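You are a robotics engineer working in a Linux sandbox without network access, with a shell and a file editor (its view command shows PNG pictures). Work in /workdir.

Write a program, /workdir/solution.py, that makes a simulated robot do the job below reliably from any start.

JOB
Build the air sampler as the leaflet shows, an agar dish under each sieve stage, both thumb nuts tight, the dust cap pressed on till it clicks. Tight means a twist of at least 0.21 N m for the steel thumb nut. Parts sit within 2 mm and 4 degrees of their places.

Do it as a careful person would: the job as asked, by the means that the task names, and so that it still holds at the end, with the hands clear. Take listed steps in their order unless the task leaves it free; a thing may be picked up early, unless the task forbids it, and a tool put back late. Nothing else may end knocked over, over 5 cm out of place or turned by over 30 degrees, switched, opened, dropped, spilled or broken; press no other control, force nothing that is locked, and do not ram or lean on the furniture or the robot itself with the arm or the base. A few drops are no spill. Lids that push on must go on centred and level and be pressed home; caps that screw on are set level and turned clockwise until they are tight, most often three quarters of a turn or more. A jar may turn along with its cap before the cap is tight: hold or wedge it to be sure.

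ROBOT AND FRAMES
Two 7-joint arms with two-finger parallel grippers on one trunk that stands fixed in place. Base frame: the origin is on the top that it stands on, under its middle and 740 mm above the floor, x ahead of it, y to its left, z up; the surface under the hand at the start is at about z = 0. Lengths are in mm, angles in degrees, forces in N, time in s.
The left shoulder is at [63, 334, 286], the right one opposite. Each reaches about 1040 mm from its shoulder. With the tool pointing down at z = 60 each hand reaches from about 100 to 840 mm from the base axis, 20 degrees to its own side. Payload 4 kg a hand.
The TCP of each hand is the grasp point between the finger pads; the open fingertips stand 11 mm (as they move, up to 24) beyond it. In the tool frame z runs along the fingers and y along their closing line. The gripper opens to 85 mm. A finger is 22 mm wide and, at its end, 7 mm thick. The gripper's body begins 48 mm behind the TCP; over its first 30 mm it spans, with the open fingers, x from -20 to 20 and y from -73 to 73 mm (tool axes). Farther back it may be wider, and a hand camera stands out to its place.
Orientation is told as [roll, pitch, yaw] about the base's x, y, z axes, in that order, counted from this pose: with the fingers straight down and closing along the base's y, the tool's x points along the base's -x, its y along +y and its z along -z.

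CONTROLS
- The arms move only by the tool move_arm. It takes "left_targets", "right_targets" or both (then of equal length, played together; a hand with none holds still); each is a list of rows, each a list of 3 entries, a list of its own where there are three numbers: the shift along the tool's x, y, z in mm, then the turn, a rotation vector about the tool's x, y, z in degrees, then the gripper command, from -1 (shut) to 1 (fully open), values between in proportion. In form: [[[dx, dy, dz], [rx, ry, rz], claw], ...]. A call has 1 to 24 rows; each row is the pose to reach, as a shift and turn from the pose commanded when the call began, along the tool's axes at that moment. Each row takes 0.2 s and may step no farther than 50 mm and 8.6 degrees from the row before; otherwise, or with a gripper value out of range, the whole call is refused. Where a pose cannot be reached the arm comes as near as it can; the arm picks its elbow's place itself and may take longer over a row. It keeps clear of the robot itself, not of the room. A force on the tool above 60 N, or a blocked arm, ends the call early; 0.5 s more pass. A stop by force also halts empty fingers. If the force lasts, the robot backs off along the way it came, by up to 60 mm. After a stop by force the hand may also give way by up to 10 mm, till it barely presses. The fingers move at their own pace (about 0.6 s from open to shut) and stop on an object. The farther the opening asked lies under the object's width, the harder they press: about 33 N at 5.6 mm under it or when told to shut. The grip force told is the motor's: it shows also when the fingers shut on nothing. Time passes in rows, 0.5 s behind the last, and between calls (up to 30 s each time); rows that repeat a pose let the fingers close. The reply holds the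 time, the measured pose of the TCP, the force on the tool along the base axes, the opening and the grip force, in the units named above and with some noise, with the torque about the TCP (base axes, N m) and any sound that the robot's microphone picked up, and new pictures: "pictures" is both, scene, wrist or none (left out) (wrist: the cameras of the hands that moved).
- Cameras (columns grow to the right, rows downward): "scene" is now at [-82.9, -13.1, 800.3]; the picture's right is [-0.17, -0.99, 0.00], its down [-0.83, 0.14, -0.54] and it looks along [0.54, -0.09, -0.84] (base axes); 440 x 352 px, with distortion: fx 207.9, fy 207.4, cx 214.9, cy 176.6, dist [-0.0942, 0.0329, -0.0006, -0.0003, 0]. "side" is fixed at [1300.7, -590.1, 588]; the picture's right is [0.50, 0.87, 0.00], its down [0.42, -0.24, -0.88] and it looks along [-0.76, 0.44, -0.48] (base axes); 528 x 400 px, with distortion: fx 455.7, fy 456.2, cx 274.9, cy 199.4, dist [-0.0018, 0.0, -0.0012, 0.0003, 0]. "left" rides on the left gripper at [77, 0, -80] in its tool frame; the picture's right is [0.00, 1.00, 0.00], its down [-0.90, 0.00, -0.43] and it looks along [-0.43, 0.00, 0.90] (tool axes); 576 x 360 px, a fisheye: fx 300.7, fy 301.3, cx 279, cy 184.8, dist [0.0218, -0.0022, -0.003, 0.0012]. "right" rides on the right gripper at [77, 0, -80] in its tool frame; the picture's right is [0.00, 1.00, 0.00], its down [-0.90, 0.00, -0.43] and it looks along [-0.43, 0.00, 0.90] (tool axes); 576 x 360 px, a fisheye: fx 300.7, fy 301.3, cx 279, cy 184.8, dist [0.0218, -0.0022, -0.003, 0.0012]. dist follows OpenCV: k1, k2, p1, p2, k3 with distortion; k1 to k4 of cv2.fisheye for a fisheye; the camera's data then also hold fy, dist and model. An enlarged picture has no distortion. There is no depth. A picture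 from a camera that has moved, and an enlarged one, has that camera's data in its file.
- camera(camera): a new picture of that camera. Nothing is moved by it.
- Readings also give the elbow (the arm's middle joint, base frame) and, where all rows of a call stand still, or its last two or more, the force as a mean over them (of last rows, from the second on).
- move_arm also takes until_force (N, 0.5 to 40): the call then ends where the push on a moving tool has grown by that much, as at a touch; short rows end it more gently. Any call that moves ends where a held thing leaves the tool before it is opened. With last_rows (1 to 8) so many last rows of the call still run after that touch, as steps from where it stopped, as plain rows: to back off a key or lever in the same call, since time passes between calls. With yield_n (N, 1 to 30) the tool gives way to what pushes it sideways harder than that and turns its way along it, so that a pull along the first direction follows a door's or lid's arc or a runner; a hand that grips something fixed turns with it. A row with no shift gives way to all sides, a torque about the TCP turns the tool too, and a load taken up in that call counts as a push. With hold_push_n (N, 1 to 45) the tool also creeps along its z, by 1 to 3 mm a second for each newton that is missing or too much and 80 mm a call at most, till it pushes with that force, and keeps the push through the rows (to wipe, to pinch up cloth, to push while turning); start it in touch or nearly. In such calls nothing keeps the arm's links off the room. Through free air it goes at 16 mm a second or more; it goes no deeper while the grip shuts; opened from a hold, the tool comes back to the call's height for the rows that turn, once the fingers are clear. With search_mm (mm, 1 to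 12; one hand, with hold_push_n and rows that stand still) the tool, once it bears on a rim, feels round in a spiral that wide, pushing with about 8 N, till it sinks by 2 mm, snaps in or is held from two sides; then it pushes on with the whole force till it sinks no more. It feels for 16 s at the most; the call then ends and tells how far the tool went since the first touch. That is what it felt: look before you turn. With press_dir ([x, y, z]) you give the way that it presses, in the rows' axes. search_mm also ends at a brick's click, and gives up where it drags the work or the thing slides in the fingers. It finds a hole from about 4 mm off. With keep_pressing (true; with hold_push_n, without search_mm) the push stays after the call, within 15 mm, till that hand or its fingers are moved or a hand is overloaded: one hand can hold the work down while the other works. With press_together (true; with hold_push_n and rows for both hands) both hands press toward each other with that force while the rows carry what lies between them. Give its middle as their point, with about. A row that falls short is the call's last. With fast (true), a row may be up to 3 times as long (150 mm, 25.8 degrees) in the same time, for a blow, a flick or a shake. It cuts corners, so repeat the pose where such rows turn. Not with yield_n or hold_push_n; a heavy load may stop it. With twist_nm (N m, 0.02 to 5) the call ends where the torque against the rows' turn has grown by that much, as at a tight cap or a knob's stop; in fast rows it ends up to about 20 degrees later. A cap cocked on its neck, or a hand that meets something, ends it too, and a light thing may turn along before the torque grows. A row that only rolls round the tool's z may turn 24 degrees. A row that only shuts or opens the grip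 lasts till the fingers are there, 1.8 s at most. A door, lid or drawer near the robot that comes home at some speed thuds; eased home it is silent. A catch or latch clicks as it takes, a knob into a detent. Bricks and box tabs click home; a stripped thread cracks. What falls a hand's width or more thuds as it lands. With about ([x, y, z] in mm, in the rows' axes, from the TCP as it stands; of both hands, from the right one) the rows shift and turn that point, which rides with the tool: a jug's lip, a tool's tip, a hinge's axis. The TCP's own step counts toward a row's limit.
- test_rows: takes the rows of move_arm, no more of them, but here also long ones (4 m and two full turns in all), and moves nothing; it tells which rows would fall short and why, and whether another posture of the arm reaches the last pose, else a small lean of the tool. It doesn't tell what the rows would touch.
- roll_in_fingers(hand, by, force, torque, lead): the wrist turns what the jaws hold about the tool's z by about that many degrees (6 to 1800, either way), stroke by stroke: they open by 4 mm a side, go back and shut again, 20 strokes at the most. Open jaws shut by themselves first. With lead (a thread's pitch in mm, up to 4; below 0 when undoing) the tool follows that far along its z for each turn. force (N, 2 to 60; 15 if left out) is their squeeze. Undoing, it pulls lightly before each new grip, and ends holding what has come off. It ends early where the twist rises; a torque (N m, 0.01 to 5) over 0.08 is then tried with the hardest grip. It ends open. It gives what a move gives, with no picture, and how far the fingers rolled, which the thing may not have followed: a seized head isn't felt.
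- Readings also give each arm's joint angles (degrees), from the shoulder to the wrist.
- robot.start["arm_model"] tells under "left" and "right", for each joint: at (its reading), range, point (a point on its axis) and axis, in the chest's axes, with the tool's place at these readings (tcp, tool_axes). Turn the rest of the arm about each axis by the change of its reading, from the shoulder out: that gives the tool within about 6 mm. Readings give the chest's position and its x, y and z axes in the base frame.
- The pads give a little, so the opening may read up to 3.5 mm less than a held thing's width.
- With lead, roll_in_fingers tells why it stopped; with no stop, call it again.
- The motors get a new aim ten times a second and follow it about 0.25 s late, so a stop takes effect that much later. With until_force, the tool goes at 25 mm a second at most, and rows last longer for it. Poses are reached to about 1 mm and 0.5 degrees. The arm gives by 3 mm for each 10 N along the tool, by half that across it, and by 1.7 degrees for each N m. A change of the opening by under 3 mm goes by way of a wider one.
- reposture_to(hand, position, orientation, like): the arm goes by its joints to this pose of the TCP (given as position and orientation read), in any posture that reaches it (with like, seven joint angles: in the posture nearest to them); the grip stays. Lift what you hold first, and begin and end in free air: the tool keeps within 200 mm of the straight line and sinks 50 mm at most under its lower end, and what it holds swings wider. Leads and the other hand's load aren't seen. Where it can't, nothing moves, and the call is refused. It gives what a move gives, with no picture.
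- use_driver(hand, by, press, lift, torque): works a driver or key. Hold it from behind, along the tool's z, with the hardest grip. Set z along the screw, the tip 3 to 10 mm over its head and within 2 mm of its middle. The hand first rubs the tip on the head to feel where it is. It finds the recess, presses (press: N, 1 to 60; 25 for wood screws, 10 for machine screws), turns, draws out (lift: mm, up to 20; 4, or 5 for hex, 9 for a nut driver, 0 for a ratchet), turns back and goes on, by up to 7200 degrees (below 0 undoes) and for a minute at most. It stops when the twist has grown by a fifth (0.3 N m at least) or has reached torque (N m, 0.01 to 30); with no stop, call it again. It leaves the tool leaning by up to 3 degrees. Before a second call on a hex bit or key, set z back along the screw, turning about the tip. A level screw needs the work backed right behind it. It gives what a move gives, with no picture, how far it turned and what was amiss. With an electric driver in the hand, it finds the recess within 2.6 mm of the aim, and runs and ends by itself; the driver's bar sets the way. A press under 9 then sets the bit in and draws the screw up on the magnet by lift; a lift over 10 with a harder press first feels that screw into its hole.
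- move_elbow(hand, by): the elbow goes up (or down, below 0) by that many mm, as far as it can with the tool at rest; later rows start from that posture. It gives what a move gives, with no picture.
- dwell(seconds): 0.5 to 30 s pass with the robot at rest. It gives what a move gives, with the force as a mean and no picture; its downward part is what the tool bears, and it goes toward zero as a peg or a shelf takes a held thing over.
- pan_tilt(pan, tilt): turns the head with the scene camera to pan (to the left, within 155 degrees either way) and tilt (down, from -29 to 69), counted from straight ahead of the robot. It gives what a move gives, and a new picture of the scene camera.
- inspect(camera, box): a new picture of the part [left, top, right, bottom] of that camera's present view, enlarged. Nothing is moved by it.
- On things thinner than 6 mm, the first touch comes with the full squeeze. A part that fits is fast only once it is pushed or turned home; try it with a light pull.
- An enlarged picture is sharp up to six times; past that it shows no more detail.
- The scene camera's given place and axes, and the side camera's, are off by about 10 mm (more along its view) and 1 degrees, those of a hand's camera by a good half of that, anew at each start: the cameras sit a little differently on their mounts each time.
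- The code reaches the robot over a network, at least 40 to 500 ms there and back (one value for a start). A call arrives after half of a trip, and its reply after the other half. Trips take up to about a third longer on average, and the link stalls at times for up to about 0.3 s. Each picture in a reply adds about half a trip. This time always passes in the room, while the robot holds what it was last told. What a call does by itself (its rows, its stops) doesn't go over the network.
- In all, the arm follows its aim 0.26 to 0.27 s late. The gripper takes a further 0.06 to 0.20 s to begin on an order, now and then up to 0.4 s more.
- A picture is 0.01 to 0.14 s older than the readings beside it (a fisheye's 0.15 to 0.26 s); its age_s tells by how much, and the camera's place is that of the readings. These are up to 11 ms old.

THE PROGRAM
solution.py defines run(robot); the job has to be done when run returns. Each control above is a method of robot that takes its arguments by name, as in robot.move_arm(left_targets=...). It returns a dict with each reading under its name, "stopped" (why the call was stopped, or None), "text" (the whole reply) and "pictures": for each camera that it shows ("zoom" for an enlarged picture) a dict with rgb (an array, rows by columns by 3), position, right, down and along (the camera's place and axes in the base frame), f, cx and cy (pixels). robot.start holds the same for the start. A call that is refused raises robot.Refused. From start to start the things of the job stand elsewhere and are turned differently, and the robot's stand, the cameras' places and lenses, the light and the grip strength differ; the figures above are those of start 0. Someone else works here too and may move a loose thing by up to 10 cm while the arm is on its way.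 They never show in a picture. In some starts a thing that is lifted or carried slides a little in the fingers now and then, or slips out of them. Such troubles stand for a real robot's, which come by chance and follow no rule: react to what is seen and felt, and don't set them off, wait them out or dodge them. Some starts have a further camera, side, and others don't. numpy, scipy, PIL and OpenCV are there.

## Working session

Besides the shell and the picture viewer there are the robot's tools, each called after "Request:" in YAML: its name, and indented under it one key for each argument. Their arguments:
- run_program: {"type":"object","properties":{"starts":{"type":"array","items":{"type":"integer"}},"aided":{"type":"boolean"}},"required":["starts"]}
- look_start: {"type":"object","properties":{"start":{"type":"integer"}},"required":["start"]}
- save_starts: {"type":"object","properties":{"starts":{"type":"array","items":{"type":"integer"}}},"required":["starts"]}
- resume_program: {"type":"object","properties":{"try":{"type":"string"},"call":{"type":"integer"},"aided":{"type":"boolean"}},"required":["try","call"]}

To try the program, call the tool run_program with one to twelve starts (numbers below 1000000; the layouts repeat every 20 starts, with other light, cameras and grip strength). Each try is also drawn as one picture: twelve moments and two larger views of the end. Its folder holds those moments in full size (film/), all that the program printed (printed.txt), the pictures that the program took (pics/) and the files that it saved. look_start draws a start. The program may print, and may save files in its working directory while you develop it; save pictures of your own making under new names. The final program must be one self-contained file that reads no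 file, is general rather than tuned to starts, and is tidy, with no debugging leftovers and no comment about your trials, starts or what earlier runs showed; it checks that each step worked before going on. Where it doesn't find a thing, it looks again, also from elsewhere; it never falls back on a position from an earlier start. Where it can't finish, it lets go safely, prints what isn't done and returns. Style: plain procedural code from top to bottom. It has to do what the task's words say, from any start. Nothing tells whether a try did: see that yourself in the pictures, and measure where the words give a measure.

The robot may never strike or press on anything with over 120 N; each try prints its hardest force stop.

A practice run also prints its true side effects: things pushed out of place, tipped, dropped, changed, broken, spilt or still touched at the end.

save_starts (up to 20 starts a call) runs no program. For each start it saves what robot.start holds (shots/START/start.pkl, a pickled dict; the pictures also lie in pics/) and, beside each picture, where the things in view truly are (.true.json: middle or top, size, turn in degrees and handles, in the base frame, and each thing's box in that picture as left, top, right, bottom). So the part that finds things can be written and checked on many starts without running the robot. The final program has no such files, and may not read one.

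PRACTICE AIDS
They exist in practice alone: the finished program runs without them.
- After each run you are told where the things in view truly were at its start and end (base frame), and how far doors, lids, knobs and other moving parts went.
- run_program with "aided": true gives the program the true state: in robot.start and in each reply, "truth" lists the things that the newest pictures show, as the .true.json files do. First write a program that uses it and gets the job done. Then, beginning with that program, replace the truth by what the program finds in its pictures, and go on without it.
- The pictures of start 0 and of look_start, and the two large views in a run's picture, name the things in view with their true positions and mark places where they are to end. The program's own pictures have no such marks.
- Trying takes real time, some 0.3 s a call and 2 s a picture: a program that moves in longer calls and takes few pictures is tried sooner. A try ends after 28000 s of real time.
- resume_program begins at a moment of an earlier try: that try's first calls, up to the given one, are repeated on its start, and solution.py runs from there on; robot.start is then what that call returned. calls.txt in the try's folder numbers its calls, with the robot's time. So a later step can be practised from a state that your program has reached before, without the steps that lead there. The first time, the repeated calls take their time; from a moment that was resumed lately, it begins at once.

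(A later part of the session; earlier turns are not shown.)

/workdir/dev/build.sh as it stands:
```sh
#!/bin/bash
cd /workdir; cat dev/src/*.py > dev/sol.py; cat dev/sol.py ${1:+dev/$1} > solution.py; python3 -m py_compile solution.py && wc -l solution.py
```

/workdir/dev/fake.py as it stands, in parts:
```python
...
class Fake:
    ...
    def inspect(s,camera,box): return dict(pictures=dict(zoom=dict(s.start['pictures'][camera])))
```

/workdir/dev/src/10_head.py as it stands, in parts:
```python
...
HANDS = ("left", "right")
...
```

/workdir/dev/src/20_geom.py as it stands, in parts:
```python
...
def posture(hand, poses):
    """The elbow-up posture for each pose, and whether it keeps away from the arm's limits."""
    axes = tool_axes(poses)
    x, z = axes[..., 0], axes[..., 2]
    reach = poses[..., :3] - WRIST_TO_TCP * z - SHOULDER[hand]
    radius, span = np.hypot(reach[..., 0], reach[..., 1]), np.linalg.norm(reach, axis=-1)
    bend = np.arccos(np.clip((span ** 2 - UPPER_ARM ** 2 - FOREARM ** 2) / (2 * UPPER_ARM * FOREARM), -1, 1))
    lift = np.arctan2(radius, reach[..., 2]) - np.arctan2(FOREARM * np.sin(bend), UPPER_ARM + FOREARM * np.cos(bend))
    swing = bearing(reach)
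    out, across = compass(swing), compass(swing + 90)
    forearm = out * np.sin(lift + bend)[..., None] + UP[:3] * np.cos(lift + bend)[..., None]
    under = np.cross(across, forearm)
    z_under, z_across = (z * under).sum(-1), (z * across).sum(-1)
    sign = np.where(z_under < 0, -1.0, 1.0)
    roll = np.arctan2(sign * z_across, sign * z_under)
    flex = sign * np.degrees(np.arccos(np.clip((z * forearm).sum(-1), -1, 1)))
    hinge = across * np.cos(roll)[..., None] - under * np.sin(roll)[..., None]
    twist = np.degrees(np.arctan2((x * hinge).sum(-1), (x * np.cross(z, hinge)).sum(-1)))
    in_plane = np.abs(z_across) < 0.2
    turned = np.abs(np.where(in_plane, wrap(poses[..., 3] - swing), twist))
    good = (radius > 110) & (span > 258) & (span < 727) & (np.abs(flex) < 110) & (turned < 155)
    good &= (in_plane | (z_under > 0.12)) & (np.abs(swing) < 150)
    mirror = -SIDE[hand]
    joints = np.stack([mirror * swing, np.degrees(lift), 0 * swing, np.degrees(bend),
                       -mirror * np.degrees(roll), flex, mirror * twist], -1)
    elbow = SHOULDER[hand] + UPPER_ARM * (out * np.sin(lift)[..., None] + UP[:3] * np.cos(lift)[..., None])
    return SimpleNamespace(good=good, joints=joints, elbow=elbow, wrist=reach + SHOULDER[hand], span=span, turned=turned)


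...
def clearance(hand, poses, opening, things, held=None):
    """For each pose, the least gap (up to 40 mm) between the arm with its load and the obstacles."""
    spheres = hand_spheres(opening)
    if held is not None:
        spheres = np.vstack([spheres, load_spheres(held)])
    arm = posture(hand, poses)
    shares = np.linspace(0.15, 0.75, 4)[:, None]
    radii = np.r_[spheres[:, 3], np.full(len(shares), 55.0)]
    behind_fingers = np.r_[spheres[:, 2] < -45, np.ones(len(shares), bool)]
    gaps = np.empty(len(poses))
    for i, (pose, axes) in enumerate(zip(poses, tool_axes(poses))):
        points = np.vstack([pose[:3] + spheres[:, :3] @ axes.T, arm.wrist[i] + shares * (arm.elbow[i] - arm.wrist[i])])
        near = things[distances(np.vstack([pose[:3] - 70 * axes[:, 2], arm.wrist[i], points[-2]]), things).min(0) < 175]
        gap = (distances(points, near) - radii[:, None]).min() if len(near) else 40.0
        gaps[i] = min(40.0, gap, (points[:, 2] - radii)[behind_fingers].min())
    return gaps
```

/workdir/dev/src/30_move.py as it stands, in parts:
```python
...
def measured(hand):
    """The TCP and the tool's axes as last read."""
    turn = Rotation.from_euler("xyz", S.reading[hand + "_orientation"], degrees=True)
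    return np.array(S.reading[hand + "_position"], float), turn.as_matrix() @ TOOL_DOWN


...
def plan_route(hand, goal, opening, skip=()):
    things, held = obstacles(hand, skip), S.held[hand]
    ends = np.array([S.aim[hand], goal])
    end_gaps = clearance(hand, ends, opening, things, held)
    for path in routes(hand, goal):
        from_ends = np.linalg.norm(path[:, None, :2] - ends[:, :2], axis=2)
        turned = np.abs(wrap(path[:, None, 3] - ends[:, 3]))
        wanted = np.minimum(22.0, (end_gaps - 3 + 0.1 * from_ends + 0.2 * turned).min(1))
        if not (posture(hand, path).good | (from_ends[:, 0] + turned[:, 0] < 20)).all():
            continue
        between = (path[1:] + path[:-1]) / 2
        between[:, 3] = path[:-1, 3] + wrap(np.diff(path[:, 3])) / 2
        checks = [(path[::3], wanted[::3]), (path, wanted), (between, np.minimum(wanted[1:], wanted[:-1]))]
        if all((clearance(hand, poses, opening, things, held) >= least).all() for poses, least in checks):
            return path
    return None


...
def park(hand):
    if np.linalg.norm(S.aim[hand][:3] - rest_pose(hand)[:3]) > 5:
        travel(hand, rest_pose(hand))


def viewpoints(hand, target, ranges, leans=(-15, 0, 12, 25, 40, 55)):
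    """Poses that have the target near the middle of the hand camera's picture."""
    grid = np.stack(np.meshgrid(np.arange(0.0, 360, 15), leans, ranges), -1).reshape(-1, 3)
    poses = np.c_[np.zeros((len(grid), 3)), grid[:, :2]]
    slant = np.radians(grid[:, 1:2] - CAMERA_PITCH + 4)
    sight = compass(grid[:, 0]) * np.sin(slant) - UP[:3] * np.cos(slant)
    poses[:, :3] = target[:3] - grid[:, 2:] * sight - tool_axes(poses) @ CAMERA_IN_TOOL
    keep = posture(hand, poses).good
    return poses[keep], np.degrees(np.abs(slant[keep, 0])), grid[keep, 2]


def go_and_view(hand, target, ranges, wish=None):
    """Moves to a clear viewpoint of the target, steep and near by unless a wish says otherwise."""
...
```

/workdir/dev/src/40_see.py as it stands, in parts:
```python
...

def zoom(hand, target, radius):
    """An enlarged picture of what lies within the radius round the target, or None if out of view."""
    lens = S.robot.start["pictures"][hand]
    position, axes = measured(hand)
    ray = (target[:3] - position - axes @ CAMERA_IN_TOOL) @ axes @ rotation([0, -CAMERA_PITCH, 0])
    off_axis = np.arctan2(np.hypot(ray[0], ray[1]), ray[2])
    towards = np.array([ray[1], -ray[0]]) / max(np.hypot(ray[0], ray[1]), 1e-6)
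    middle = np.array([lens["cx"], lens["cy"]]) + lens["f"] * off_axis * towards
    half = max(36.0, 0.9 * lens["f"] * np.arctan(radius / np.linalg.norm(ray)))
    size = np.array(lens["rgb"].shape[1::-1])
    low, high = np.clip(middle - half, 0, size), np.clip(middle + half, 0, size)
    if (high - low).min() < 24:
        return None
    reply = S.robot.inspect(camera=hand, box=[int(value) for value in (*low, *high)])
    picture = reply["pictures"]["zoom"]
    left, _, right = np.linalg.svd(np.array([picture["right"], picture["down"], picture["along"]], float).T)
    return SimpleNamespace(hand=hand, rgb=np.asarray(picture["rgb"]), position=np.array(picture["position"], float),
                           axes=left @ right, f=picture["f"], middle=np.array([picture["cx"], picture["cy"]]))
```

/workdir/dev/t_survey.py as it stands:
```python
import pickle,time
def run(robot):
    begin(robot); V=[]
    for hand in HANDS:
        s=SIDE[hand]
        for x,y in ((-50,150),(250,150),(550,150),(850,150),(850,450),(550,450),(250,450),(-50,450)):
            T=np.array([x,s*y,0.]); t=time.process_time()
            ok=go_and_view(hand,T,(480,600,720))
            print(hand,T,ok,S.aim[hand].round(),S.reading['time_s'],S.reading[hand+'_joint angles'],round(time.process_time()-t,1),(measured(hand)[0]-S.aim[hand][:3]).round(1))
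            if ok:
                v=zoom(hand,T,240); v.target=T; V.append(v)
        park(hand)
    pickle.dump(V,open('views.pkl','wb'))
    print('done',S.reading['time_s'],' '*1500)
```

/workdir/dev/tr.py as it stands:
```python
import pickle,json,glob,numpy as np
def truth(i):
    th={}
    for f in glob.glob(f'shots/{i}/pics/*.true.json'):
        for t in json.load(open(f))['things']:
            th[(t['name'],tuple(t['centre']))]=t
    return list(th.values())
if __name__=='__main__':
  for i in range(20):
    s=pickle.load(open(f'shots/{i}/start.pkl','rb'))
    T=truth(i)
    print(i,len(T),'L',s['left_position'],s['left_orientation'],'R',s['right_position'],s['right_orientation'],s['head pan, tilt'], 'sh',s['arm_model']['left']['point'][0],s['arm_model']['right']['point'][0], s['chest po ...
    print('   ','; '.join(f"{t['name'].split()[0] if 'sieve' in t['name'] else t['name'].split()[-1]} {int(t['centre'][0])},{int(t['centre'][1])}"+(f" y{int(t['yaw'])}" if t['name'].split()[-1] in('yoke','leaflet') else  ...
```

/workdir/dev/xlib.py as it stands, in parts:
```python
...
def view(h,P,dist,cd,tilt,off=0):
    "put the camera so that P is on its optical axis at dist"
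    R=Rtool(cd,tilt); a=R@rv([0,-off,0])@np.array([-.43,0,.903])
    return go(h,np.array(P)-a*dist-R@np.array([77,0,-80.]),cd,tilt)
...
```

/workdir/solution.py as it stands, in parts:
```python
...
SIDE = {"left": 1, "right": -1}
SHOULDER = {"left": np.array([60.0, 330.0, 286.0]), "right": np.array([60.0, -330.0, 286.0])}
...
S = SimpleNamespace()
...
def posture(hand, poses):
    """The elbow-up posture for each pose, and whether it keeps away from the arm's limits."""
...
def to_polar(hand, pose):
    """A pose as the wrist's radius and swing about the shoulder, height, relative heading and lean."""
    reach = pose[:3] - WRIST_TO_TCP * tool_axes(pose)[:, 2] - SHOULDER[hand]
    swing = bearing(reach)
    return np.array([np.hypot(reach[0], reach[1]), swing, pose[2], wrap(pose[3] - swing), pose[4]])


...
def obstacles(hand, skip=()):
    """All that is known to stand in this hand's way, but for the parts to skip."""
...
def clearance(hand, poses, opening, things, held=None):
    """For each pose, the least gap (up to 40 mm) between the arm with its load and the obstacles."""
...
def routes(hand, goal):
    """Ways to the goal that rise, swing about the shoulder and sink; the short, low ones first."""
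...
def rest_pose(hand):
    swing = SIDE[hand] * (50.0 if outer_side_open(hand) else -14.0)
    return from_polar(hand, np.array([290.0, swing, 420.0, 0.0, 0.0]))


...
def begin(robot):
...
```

```bash
cd /workdir; python3 dev/tr.py; cat dev/rect.py dev/mm.py dev/lm.py; cat dev/meas2.py | head -80
```

```text
0 16 L [364.4, 93.7, 403.7] [0.0, 0.0, 0.0] R [371.4, -271.8, 384.6] [0.0, 0.0, -0.1] [-9.7, 57.0] sh [60.0, 330.0, -128.3] [60.0, -330.0, -128.3] [0.1, -0.1, 285.6]
    dish 376,-269; dish 818,-157; dish 704,-190; dish 933,-51; dish 728,-389; yoke 811,42 y-85; blue 382,-169; green 285,-156; cone 542,-282; orange 117,-169; red 552,-79; leaflet 405,120 y13; nut 714,-127; nut 848,-316; cap 736,-277; yellow 236,-319
1 15 L [393.8, 444.7, 358.8] [0.0, 0.0, 0.0] R [376.3, 0.1, 302.7] [0.1, 0.0, 0.0] [9.2, 68.1] sh [60.0, 330.0, -128.3] [60.0, -330.0, -128.3] [0.1, 0.2, 285.8]
    dish 363,75; dish 267,181; dish 225,380; dish 208,479; dish 365,401; yoke 127,-89 y152; blue 320,-4; green 56,211; cone 299,373; orange 343,-232; red 157,-238; nut 106,96; nut 284,79; cap 139,206; yellow 237,-330
2 16 L [543.3, 4.7, 329.0] [0.0, 0.0, 0.0] R [420.8, -464.8, 357.8] [0.0, 0.0, 0.0] [-23.7, 54.5] sh [60.0, 330.0, -128.3] [60.0, -330.0, -128.3] [0.1, -0.0, 285.9]
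    dish 578,-356; dish 991,-328; dish 524,-275; dish 663,-90; dish 845,-359; yoke 866,6 y-177; blue 297,-212; green 450,-315; cone 696,-193; orange 175,-112; red 521,-108; leaflet 521,155 y-14; nut 790,-255; nut 648,-354; cap 699,-358; yellow 176,-348
3 16 L [458.9, 25.5, 430.8] [0.0, 0.0, -0.1] R [338.2, -311.4, 382.6] [0.0, 0.0, 0.0] [-20.9, 55.8] sh [60.0, 330.0, -128.3] [60.0, -330.0, -128.3] [0.1, -0.1, 285.8]
    dish 824,-187; dish 677,-181; dish 744,-277; dish 493,-372; dish 899,-217; yoke 885,-324 y-177; blue 200,-340; green 162,-215; cone 418,-29; orange 581,-336; red 260,-19; leaflet 471,168 y11; nut 690,-323; nut 438,-117; cap 660,-56; yellow 307,-148
4 16 L [456.9, -50.1, 406.0] [0.0, 0.0, -0.1] R [430.1, -652.2, 324.1] [-0.1, -0.1, -0.1] [-13.4, 56.5] sh [60.0, 330.0, -128.3] [60.0, -330.0, -128.3] [0.0, -0.1, 285.7]
    dish 419,-261; dish 738,-103; dish 869,-300; dish 428,-360; dish 836,-146; yoke 711,-266 y-97; blue 258,-186; green 130,-177; cone 905,-142; orange 338,-310; red 175,-89; leaflet 403,157 y12; nut 595,-350; nut 792,-33; cap 694,88; yellow 365,-168
5 16 L [369.3, -72.0, 362.6] [0.0, 0.0, 0.0] R [451.5, -530.3, 347.7] [0.0, 0.0, 0.0] [-34.2, 65.9] sh [60.0, 330.0, -128.3] [60.0, -330.0, -128.3] [-0.1, 0.0, 285.7]
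    dish 533,-283; dish 280,-260; dish 404,-99; dish 435,-259; dish 607,-261; yoke 335,-20 y13; blue 90,-93; green 202,-158; cone 483,-24; orange 150,-259; red 195,-50; leaflet 320,138 y3; nut 400,-359; nut 470,-168; cap 682,-310; yellow -83,-121
6 16 L [540.2, -59.4, 330.3] [0.0, 0.0, 0.0] R [429.6, -496.8, 379.9] [0.0, 0.0, 0.0] [-19.6, 55.5] sh [60.0, 330.0, -128.3] [60.0, -330.0, -128.3] [-0.0, 0.0, 285.9]
    dish 836,-241; dish 651,-235; dish 495,-340; dish 414,-380; dish 812,-83; yoke 722,-4 y-116; blue 418,-281; green 419,-41; cone 594,-25; orange 300,-360; red 302,-164; leaflet 422,207 y-15; nut 714,-364; nut 554,-274; cap 556,-106; yellow 143,-173
7 15 L [355.7, 121.9, 384.8] [0.0, 0.0, 0.0] R [350.5, -137.2, 393.2] [0.0, 0.0, 0.0] [7.8, 65.0] sh [60.0, 330.0, -128.3] [60.0, -330.0, -128.3] [-0.1, 0.0, 285.5]
    dish 384,-64; dish 316,-39; dish 267,249; dish 260,142; dish 144,518; yoke 59,151 y-142; blue 247,-342; green 355,-294; cone 365,414; orange 84,-136; red 158,-232; nut 280,438; nut 172,266; cap 367,149; yellow 258,-114
8 16 L [543.1, -25.9, 303.0] [-0.1, -0.1, 0.0] R [339.4, -310.1, 413.4] [0.0, 0.0, 0.0] [-23.7, 60.7] sh [60.0, 330.0, -128.3] [60.0, -330.0, -128.3] [-0.0, 0.0, 285.8]
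    dish 625,-85; dish 422,-378; dish 598,-230; dish 437,-288; dish 788,-341; yoke 434,-39 y-147; blue 231,-371; green 299,-170; cone 571,-315; orange 352,-365; red 203,-106; leaflet 444,200 y-8; nut 776,-277; nut 889,-110; cap 687,-4; yellow 229,-256
9 16 L [459.8, -3.7, 395.4] [0.0, 0.0, 0.0] R [322.8, -327.2, 399.4] [0.0, 0.0, -0.1] [-20.3, 58.3] sh [60.0, 330.0, -128.3] [60.0, -330.0, -128.3] [0.1, 0.2, 285.9]
    dish 665,-161; dish 915,-323; dish 620,-290; dish 506,-330; dish 504,-44; yoke 910,-197 y-173; blue 88,-197; green 386,-186; cone 416,-300; orange 642,-87; red 224,-246; leaflet 634,154 y0; nut 501,-254; nut 771,-355; cap 735,-43; yellow 238,-131
10 16 L [542.4, 38.5, 357.6] [0.0, 0.0, 0.0] R [368.2, -276.1, 360.4] [0.0, 0.0, -0.1] [-21.2, 56.9] sh [60.0, 330.0, -128.3] [60.0, -330.0, -128.3] [-0.1, -0.0, 285.8]
    dish 850,-303; dish 470,-81; dish 594,-276; dish 841,-85; dish 705,-288; yoke 700,-55 y-61; blue 244,-364; green 435,20; cone 335,-365; orange 287,-259; red 466,-335; leaflet 465,201 y3; nut 679,-371; nut 537,42; cap 572,-144; yellow 125,-210
11 16 L [459.3, -21.8, 405.4] [0.0, 0.0, 0.0] R [477.4, -518.4, 338.9] [0.0, -0.1, 0.0] [-18.0, 53.1] sh [60.0, 330.0, -128.3] [60.0, -330.0, -128.3] [0.1, 0.1, 285.9]
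    dish 771,-352; dish 507,-306; dish 670,-183; dish 585,-86; dish 986,-217; yoke 831,-93 y95; blue 401,-324; green 229,-256; cone 709,-270; orange 496,-73; red 318,-336; leaflet 422,162 y-3; nut 568,-16; nut 640,-371; cap 650,-123; yellow 314,-156
12 16 L [543.2, 12.3, 338.2] [0.0, 0.0, 0.0] R [381.0, -498.1, 410.0] [0.0, 0.0, 0.0] [-15.7, 56.2] sh [60.0, 330.0, -128.3] [60.0, -330.0, -128.3] [0.1, -0.0, 285.8]
    dish 443,-289; dish 517,-295; dish 903,-284; dish 680,-126; dish 775,-196; yoke 808,-30 y21; blue 268,-249; green 363,-261; cone 641,-320; orange 162,-159; red 417,-411; leaflet 527,195 y18; nut 555,-108; nut 589,-47; cap 999,-297; yellow 190,-335
13 15 L [456.4, -55.5, 370.3] [0.0, 0.0, 0.0] R [371.0, -397.3, 425.5] [0.0, 0.0, 0.0] [-15.3, 69.7] sh [60.0, 330.0, -128.3] [60.0, -330.0, -128.3] [-0.1, 0.1, 285.8]
    dish 133,-5; dish 305,-180; dish 183,260; dish 168,343; dish 173,68; yoke 40,162 y69; blue 319,-345; green 101,-209; cone 390,-148; orange 164,-353; red 243,-467; nut 339,-76; nut 274,-73; cap 320,80; yellow 143,-567
14 16 L [458.9, -30.2, 373.0] [0.0, 0.0, 0.0] R [447.3, -540.7, 329.9] [0.0, 0.0, 0.0] [-9.6, 54.9] sh [60.0, 330.0, -128.3] [60.0, -330.0, -128.3] [0.0, -0.1, 285.9]
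    dish 733,-284; dish 893,-158; dish 824,-82; dish 579,-281; dish 542,-104; yoke 764,36 y-69; blue 359,-262; green 286,-351; cone 756,-169; orange 480,-353; red 208,-119; leaflet 420,84 y-6; nut 899,-273; nut 631,-351; cap 656,-263; yellow 169,-260
15 16 L [458.7, -32.2, 405.2] [0.0, 0.0, 0.0] R [393.2, -600.1, 341.3] [0.0, 0.0, -0.1] [-36.6, 60.9] sh [60.0, 330.0, -128.3] [60.0, -330.0, -128.3] [0.0, 0.0, 285.6]
    dish 290,-350; dish 324,-187; dish 587,-362; dish 365,-89; dish 630,-211; yoke 667,-106 y154; blue 151,-170; green 396,4; cone 532,-64; orange 123,-64; red 194,-346; leaflet 473,201 y14; nut 764,-364; nut 867,-337; cap 404,-323; yellow 33,-165
16 16 L [455.0, 67.4, 402.5] [0.0, 0.0, -0.1] R [331.0, -319.1, 428.3] [0.0, 0.0, 0.0] [-12.8, 53.3] sh [60.0, 330.0, -128.3] [60.0, -330.0, -128.3] [0.0, -0.1, 285.7]
    dish 870,-135; dish 863,-266; dish 551,-294; dish 631,-336; dish 544,-358; yoke 1013,-294 y12; blue 263,-378; green 180,-207; cone 419,-195; orange 622,-93; red 245,-8; leaflet 558,164 y13; nut 728,-207; nut 780,-273; cap 794,-77; yellow 263,-296
17 16 L [456.5, 56.7, 398.5] [-0.1, -0.1, 0.0] R [304.9, -220.7, 430.9] [0.0, 0.0, 0.0] [-17.9, 47.7] sh [60.0, 330.0, -128.3] [60.0, -330.0, -128.3] [-0.1, -0.1, 285.7]
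    dish 963,-321; dish 846,-127; dish 787,-246; dish 758,-315; dish 651,-312; yoke 698,-34 y-92; blue 204,-294; green 434,-77; cone 562,-338; orange 402,-171; red 268,-176; leaflet 422,109 y8; nut 661,-153; nut 756,-124; cap 639,-380; yellow 463,-295
18 15 L [543.2, 15.5, 357.0] [0.0, 0.0, 0.0] R [376.5, -264.4, 323.1] [0.0, 0.0, -0.1] [-5.3, 68.8] sh [60.0, 330.0, -128.3] [60.0, -330.0, -128.3] [0.2, 0.1, 285.7]
    dish 392,-40; dish 358,360; dish 308,211; dish 323,72; dish 170,390; yoke 126,135 y114; blue 362,-338; green 78,-151; cone 271,-93; orange 242,87; red 353,-234; nut 119,-4; nut 5,192; cap 365,160; yellow 233,-279
19 16 L [459.6, -0.1, 400.4] [0.0, 0.0, -0.1] R [328.2, -321.8, 417.2] [0.0, 0.0, 0.0] [-14.0, 57.0] sh [60.0, 330.0, -128.3] [60.0, -330.0, -128.3] [-0.1, -0.2, 285.7]
    dish 734,-51; dish 739,-358; dish 548,-300; dish 758,-279; dish 416,-357; yoke 646,-180 y25; blue 183,-209; green 95,-233; cone 532,-53; orange 216,-379; red 285,-139; leaflet 524,185 y-8; nut 656,-283; nut 812,-64; cap 859,-268; yellow 247,22
import pickle,cv2,numpy as np
def project(k,P):
    v=(P-k['position'])@np.array([k['right'],k['down'],k['along']]).T
    z=np.maximum(v[...,2],1e-3); x,y=v[...,0]/z,v[...,1]/z; d=k.get('dist')
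    if d is None: s=1
    elif k['model']=='fisheye':
        r=np.hypot(x,y)+1e-9; t=np.arctan(r); s=t*(1+d[0]*t**2+d[1]*t**4+d[2]*t**6+d[3]*t**8)/r
    else:
        r2=x*x+y*y; s=1+d[0]*r2+d[1]*r2*r2
    return np.stack([k['cx']+k['f']*x*s,k['cy']+k.get('fy',k['f'])*y*s],-1)
def rect(k,o,ea,eb,ar,br,s,step=20,gam=.6):
    a,b=np.meshgrid(np.arange(ar[0],ar[1],1/s),np.arange(br[1],br[0],-1/s))
    u=project(k,np.array(o)+a[...,None]*np.array(ea)+b[...,None]*np.array(eb)).astype('f')
    im=cv2.remap(np.ascontiguousarray(k['rgb'][:,:,::-1]),u[...,0],u[...,1],cv2.INTER_CUBIC); im=(255*(im/255.)**gam).astype('u1'); ov=im.copy()
    for v in range(-1200,1200,step):
        X=int((v-ar[0])*s); cv2.line(ov,(X,0),(X,im.shape[0]),(255,0,255),1); Y=int((br[1]-v)*s); cv2.line(ov,(0,Y),(im.shape[1],Y),(255,0,255),1)
        if v%(2*step)==0: cv2.putText(im,str(v),(X+1,10),0,0.33,(0,0,255)); cv2.putText(im,str(v),(0,Y-1),0,0.33,(0,0,255))
    return cv2.addWeighted(im,.75,ov,.25,0)
import sys,cv2,numpy as np,os
# usage: mm.py out cols cellw files...
out,cols,cw=sys.argv[1],int(sys.argv[2]),int(sys.argv[3]); fs=sys.argv[4:]
ims=[]
for f in fs:
    im=cv2.imread(f); im=cv2.resize(im,(cw,int(cw*im.shape[0]/im.shape[1])),interpolation=cv2.INTER_CUBIC if cw>im.shape[1] else cv2.INTER_AREA)
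    cv2.putText(im,os.path.basename(f)[:-4],(3,14),0,0.45,(0,0,255),1); ims.append(im)
rows=[ims[i:i+cols] for i in range(0,len(ims),cols)]
H=[max(i.shape[0] for i in r) for r in rows]
M=np.zeros((sum(H),cw*cols,3),np.uint8); y=0
for r,h in zip(rows,H):
    for k,im in enumerate(r): M[y:y+im.shape[0],k*cw:(k+1)*cw]=im
    y+=h
cv2.imwrite(out,M)
import sys,pickle,cv2,numpy as np
# lm.py run cols cellw idx...
import glob
L=pickle.load(open(glob.glob(f'/workdir/runs/{sys.argv[1]}*/log.pkl')[0],'rb')); cols,cw=int(sys.argv[2]),int(sys.argv[3])
ims=[]
for i in sys.argv[4:]:
    l=L[int(i)]; im=np.ascontiguousarray(l['pic']['rgb'][:,:,::-1]); im=cv2.resize(im,(cw,int(cw*im.shape[0]/im.shape[1])),interpolation=cv2.INTER_AREA)
    cv2.putText(im,f"{i} {l['tag']}",(3,14),0,0.45,(0,0,255),1); ims.append(im)
rows=[ims[i:i+cols] for i in range(0,len(ims),cols)]
H=[max(i.shape[0] for i in r) for r in rows]
M=np.zeros((sum(H),cw*cols,3),np.uint8); y=0
for r,h in zip(rows,H):
    for k,im in enumerate(r): M[y:y+im.shape[0],k*cw:(k+1)*cw]=im
    y+=h
cv2.imwrite('/workdir/dev/a.png',M)
import sys; sys.path.insert(0,'/workdir/dev')
from meas import *
np.set_printoptions(suppress=True,linewidth=200)
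def proj2(k,he,P):
    c,R=cam(k,he); v=(P-c)@R; xy=v[...,:2]/v[...,2:]
    r2=(xy**2).sum(-1,keepdims=True)
    xy=xy*(1+he[6]/100+np.array([1,-1])*he[7]/100+he[8]/100*r2)
    return np.array([k['cx'],k['cy']])+k['f']*xy
if __name__=='__main__':
  x0=np.load('/workdir/dev/x004.npy')
  views=[l for l in L if l['tag'].startswith(('red','cone','ring'))]
  def model(x,l):
    if l['tag'].startswith('red'): return [(circ(x[9:11],x[12],x[11]),-1),(circ(x[9:11],x[13],x[11]),1)]
    if l['tag'].startswith('ring'): return [(circ(x[21:23],x[24],x[23]),-1),(circ(x[21:23],x[25],x[23]),1)]
    return [(circ(x[14:16],x[17],x[16]),-1),(circ(x[14:16],x[18],x[16]),1),(circ(x[14:16],x[20],x[19]),-1)]
  x=np.r_[x0[:6],0,0,0,x0[6:],544,-180,29,22.2,19.2]
  rings=[l for l in views if l['tag'].startswith('ring')]
  sh=[coarse(l['pic'],x[:6],model(x,l)) for l in rings]; print(np.array(sh).T)
  def r0(y):
    z=x.copy(); z[21:24]=y
    return np.concatenate([(proj(l['pic'],z[:6],model(z,l)[0][0]).mean(0)-proj(l['pic'],x[:6],model(x,l)[0][0]).mean(0)-s) for l,s in zip(rings,sh)])
  r=least_squares(r0,x[21:24],loss='cauchy',f_scale=3); x[21:24]=r.x; print(r.x,r.fun.round())
  for free in ([],[6],[6,7,8]):
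    idx=[i for i in range(len(x)) if i not in (6,7,8) or i in free]
    for w in (5,4,3):
        E=[[edges(l['pic'],proj2(l['pic'],x,P),pol,w) for P,pol in model(x,l)] for l in views]
        def res(v,split=False):
            y=x.copy(); y[idx]=v
            o=[np.concatenate([((proj2(l['pic'],y,P)-e)*n).sum(1)[ok] for (P,_),(e,n,ok) in zip(model(y,l),ee)]) for l,ee in zip(views,E)]
            return o if split else np.concatenate(o)
        r=least_squares(res,x[idx],loss='cauchy',f_scale=1); x[idx]=r.x
    print(x.round(2),np.median(abs(r.fun)))
    print([(round(float(np.median(abs(o))),1)) for l,o in zip(views,res(x[idx],True))])
  np.save('/workdir/dev/x004b.npy',x)
  print([(l['tag'],l['r']['time_s'],l['pic']['age_s']) for l in views[:6]])
  for l in views[::3]:
    k=l['pic']; p,R=l['pose']; print(l['tag'],(R.T@(k['position']-p)).round(2),(R.T@k['along']).round(4),(R.T@k['right']).round(4))
```

View /workdir/dev/m_scene.png

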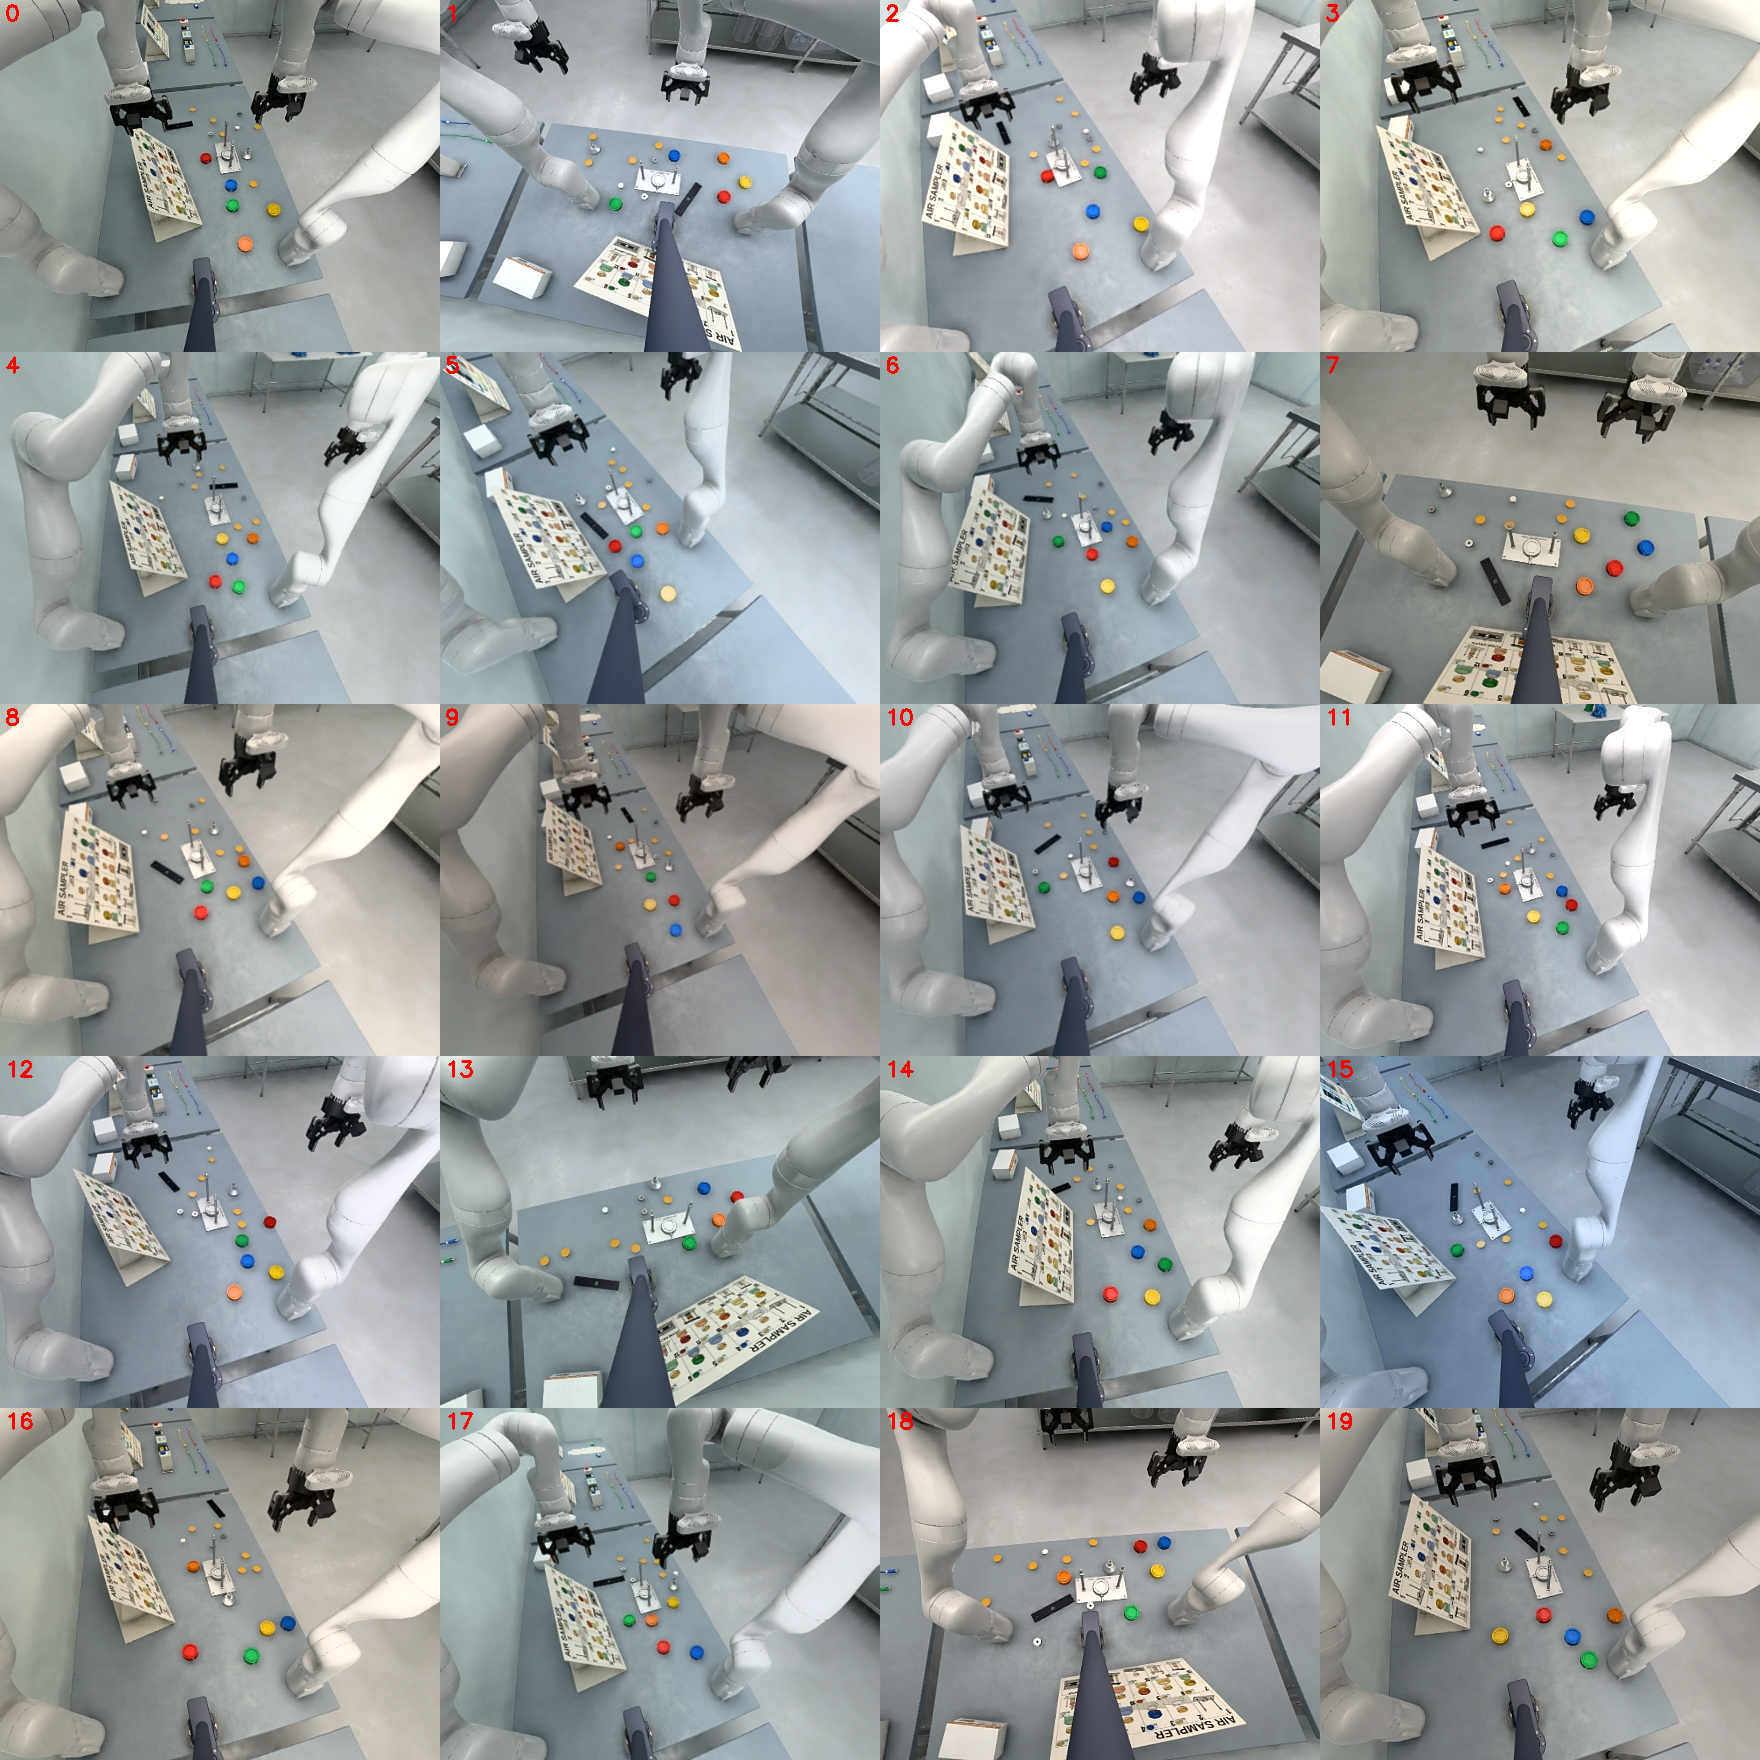

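```bash
cd /workdir/dev/tmp; cat > dbg.py <<'E'
import sys; sys.path[:0]=['/workdir','/workdir/dev']
import numpy as np, fake
np.set_printoptions(suppress=True,linewidth=200,precision=0)
from solution import *
begin(fake.Fake(0))
hand='left'; S.aim[hand]=np.array([330,312,344,120,40.]); goal=rest_pose(hand); print(goal,to_polar(hand,S.aim[hand]),to_polar(hand,goal))
things=obstacles(hand)
print(clearance(hand,np.array([S.aim[hand],goal]),85,things))
for path in routes(hand,goal)[:8]:
    print(len(path),posture(hand,path).good.astype(int),clearance(hand,path,85,things))
E
python3 dbg.py
```

```text
[341. 260. 420. -14.   0.] [416. -27. 344. 147.  40.] [290. -14. 420.   0.   0.]
[40. 33.]
23 [1 0 0 0 0 1 1 1 1 1 1 1 1 1 1 1 1 1 1 1 1 1 1] [40. 40. 40. 40. 40. 37. 33. 31. 31. 34. 40. 40. 40. 40. 40. 40. 40. 40. 40. 37. 34. 33. 33.]
24 [1 0 0 0 1 1 1 1 1 1 1 1 1 1 1 1 1 1 1 1 1 1 1 1] [40. 40. 40. 40. 32. 15.  3.  0.  0.  0.  0.  0. -3. -0.  5. 10. 14. 19. 22. 26. 29. 32. 33. 33.]
24 [1 0 0 0 1 1 1 1 1 1 1 1 1 1 1 1 1 1 1 1 1 1 1 1] [40. 40. 40. 40. 39. 27. 19. 14. 11. 11. 15. 21. 25. 32. 33. 33. 33. 33. 33. 33. 33. 33. 33. 33.]
24 [1 0 0 0 0 1 1 1 1 1 1 1 1 1 1 1 1 1 1 1 1 1 1 1] [40. 40. 40. 40. 40. 40. 40. 40. 40. 40. 40. 40. 40. 40. 40. 40. 40. 40. 40. 40. 40. 35. 33. 33.]
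24 [1 0 0 0 0 1 1 1 1 1 1 1 1 1 1 1 1 1 1 1 1 1 1 1] [40. 40. 40. 40. 40. 40. 40. 40. 40. 40. 40. 40. 40. 40. 40. 40. 40. 40. 40. 40. 40. 37. 33. 33.]
30 [1 0 0 0 0 1 1 1 1 1 1 1 1 1 1 1 1 1 1 1 1 1 1 1 1 1 1 1 1 1] [40. 40. 40. 40. 40. 40. 40. 40. 40. 40. 40. 40. 40. 40. 40. 40. 40. 40. 40. 40. 40. 40. 40. 40. 40. 40. 40. 39. 33. 33.]
30 [1 0 0 0 0 0 0 0 0 1 1 1 1 1 1 1 1 1 1 1 1 1 1 1 1 1 1 1 1 1] [40. 40. 40. 39. 10.  0.  0.  0.  0.  0.  0.  0.  0.  0.  0.  0.  0.  0.  0. 15. 32. 33. 33. 33. 33. 33. 33. 33. 33. 33.]
33 [1 0 0 0 0 1 1 1 1 1 1 1 1 1 1 1 1 1 1 1 1 1 1 1 1 1 1 1 1 1 1 1 1] [40. 40. 40. 40. 40. 40. 40. 40. 40. 40. 40. 40. 40. 40. 40. 40. 40. 40. 40. 40. 40. 40. 40. 40. 40. 40. 40. 40. 40. 40. 36. 33. 33.]
```

```bash
cd /workdir; python3 - <<'E'
import re
p='dev/src/20_geom.py'; s=open(p).read()
old=s[s.index("    good = (radius > 110)"):s.index("    mirror = -SIDE[hand]")]
new='''    slack = np.min([(radius - 90) / 20, (span - 250) / 8, (731 - span) / 4, (116 - np.abs(flex)) / 8,
                    (168 - turned) / 13, (160 - np.abs(swing)) / 10,
                    np.maximum((0.28 - np.abs(z_across)) / 0.1, z_under / 0.15)], axis=0)
'''
s=s.replace(old,new).replace("SimpleNamespace(good=good, joints=joints, elbow=elbow, wrist=reach + SHOULDER[hand], span=span, turned=turned)",
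"SimpleNamespace(good=slack > 1, passable=slack > 0, joints=joints, elbow=elbow,\n                           wrist=reach + SHOULDER[hand], span=span, turned=turned)")
open(p,'w').write(s)
p='dev/src/30_move.py'; s=open(p).read()
s=s.replace("posture(hand, path).good | (from","posture(hand, path).passable | (from")
s=s.replace("    keep = posture(hand, poses).good\n","    arm = posture(hand, poses)\n    keep = arm.good & (arm.turned < 135) & (np.abs(arm.joints[:, 5]) < 100)\n")
open(p,'w').write(s)
E
dev/build.sh t_survey.py; cd dev/tmp; python3 -c "
import sys; sys.path[:0]=['/workdir','/workdir/dev']
import solution,fake,numpy as np
np.set_printoptions(suppress=True,linewidth=200)
solution.run(fake.Fake(0))" | cut -c1-150
```

```text
512 solution.py
left [-50. 150.   0.] True [ 13. 133. 374. 165.  25.] 7.4 [34.9, 9.8, -3.5, 77.9, 0.6, 92.3, 141.8] 0.1 [0. 0. 0.]
left [250. 150.   0.] True [296. 196. 374. 225.  25.] 10.3 [34.9, 9.8, -3.5, 77.9, 0.6, 92.3, 141.8] 0.1 [-0. -0.  0.]
left [550. 150.   0.] True [517. 207. 374. 300.  25.] 13.600000000000001 [34.9, 9.8, -3.5, 77.9, 0.6, 92.3, 141.8] 0.1 [-0. -0.  0.]
left [850. 150.   0.] True [793. 183. 374. 330.  25.] 16.3 [34.9, 9.8, -3.5, 77.9, 0.6, 92.3, 141.8] 0.1 [-0. -0.  0.]
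left [850. 450.   0.] True [770. 312. 344.  60.  40.] 20.400000000000002 [34.9, 9.8, -3.5, 77.9, 0.6, 92.3, 141.8] 0.2 [-0. -0.  0.]
left [550. 450.   0.] True [470. 312. 344.  60.  40.] 23.1 [34.9, 9.8, -3.5, 77.9, 0.6, 92.3, 141.8] 0.2 [-0. -0. -0.]
left [250. 450.   0.] True [385. 315. 329. 315. -15.] 28.0 [34.9, 9.8, -3.5, 77.9, 0.6, 92.3, 141.8] 0.4 [-0. -0. -0.]
left [-50. 450.   0.] False [385. 315. 329. 315. -15.] 28.0 [34.9, 9.8, -3.5, 77.9, 0.6, 92.3, 141.8] 0.2 [-0. -0. -0.]
right [ -50. -150.    0.] True [  13. -133.  374.  195.   25.] 38.5 [115.1, -26.1, 72.2, 93.5, 24.9, 94.6, 137.3] 0.1 [-0. -0.  0.]
right [ 250. -150.    0.] True [ 296. -196.  374.  135.   25.] 41.4 [115.1, -26.1, 72.2, 93.5, 24.9, 94.6, 137.3] 0.1 [-0.  0.  0.]
right [ 550. -150.    0.] True [ 517. -207.  374.   60.   25.] 44.699999999999996 [115.1, -26.1, 72.2, 93.5, 24.9, 94.6, 137.3] 0.1 [-0.  0.  0.]
right [ 850. -150.    0.] True [ 793. -183.  374.   30.   25.] 47.4 [115.1, -26.1, 72.2, 93.5, 24.9, 94.6, 137.3] 0.1 [-0.  0.  0.]
right [ 850. -450.    0.] True [ 770. -312.  344.  300.   40.] 51.5 [115.1, -26.1, 72.2, 93.5, 24.9, 94.6, 137.3] 0.1 [0. 0. 0.]
right [ 550. -450.    0.] True [ 470. -312.  344.  300.   40.] 54.2 [115.1, -26.1, 72.2, 93.5, 24.9, 94.6, 137.3] 0.2 [-0.  0.  0.]
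right [ 250. -450.    0.] True [ 385. -315.  329.   45.  -15.] 59.1 [115.1, -26.1, 72.2, 93.5, 24.9, 94.6, 137.3] 0.4 [-0.  0.  0.]
right [ -50. -450.    0.] False [ 385. -315.  329.   45.  -15.] 59.1 [115.1, -26.1, 72.2, 93.5, 24.9, 94.6, 137.3] 0.3 [-0.  0.  0.]
done 62.2                                                                                                                                             
```

```bash
cd /workdir; python3 - <<'E'
p='dev/src/40_see.py'; s=open(p).read()
old=s[s.index("    reply = S.robot.inspect(camera=hand"):]
s=s.replace(old,'''    return enlarge(hand, (*low, *high))


''').replace("def zoom(",'''def enlarge(camera, box):
    """A pinhole picture of a part of a camera's view."""
    picture = S.robot.inspect(camera=camera, box=[int(value) for value in box])["pictures"]["zoom"]
    left, _, right = np.linalg.svd(np.array([picture["right"], picture["down"], picture["along"]], float).T)
    return SimpleNamespace(camera=camera, rgb=np.asarray(picture["rgb"]), f=picture["f"], axes=left @ right,
                           position=np.array(picture["position"], float),
                           middle=np.array([picture["cx"], picture["cy"]]))


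def zoom(''')
open(p,'w').write(s)
E
cat > dev/t_survey.py <<'E'
import pickle,time
def run(robot):
    begin(robot); V=[]
    for pan,tilt in ((0,69),(0,45)):
        robot.pan_tilt(pan=pan,tilt=tilt); v=enlarge('scene',(0,0,440,352)); v.target=None; V.append(v)
    hands=HANDS if robot.start['head pan, tilt'][1]>62 else ('right',)
    for hand in hands:
        s=SIDE[hand]
        for x,y in ((0,130),(300,130),(600,130),(900,130),(900,400),(600,400),(300,430)):
            if hand=='left' and x>400: continue
            T=np.array([x,s*y,0.]); t=time.process_time()
            ok=go_and_view(hand,T,(480,600,720))
            print(hand,T,ok,S.aim[hand].round(),S.reading['time_s'],S.reading[hand+'_joint angles'],round(time.process_time()-t,1),(measured(hand)[0]-S.aim[hand][:3]).round(1))
            if ok:
                v=zoom(hand,T,240); v.target=T; V.append(v)
        park(hand)
    pickle.dump(V,open('views.pkl','wb'))
    print('done',S.reading['time_s'],' '*2000)
E
dev/build.sh t_survey.py
```

```text
521 solution.py
```

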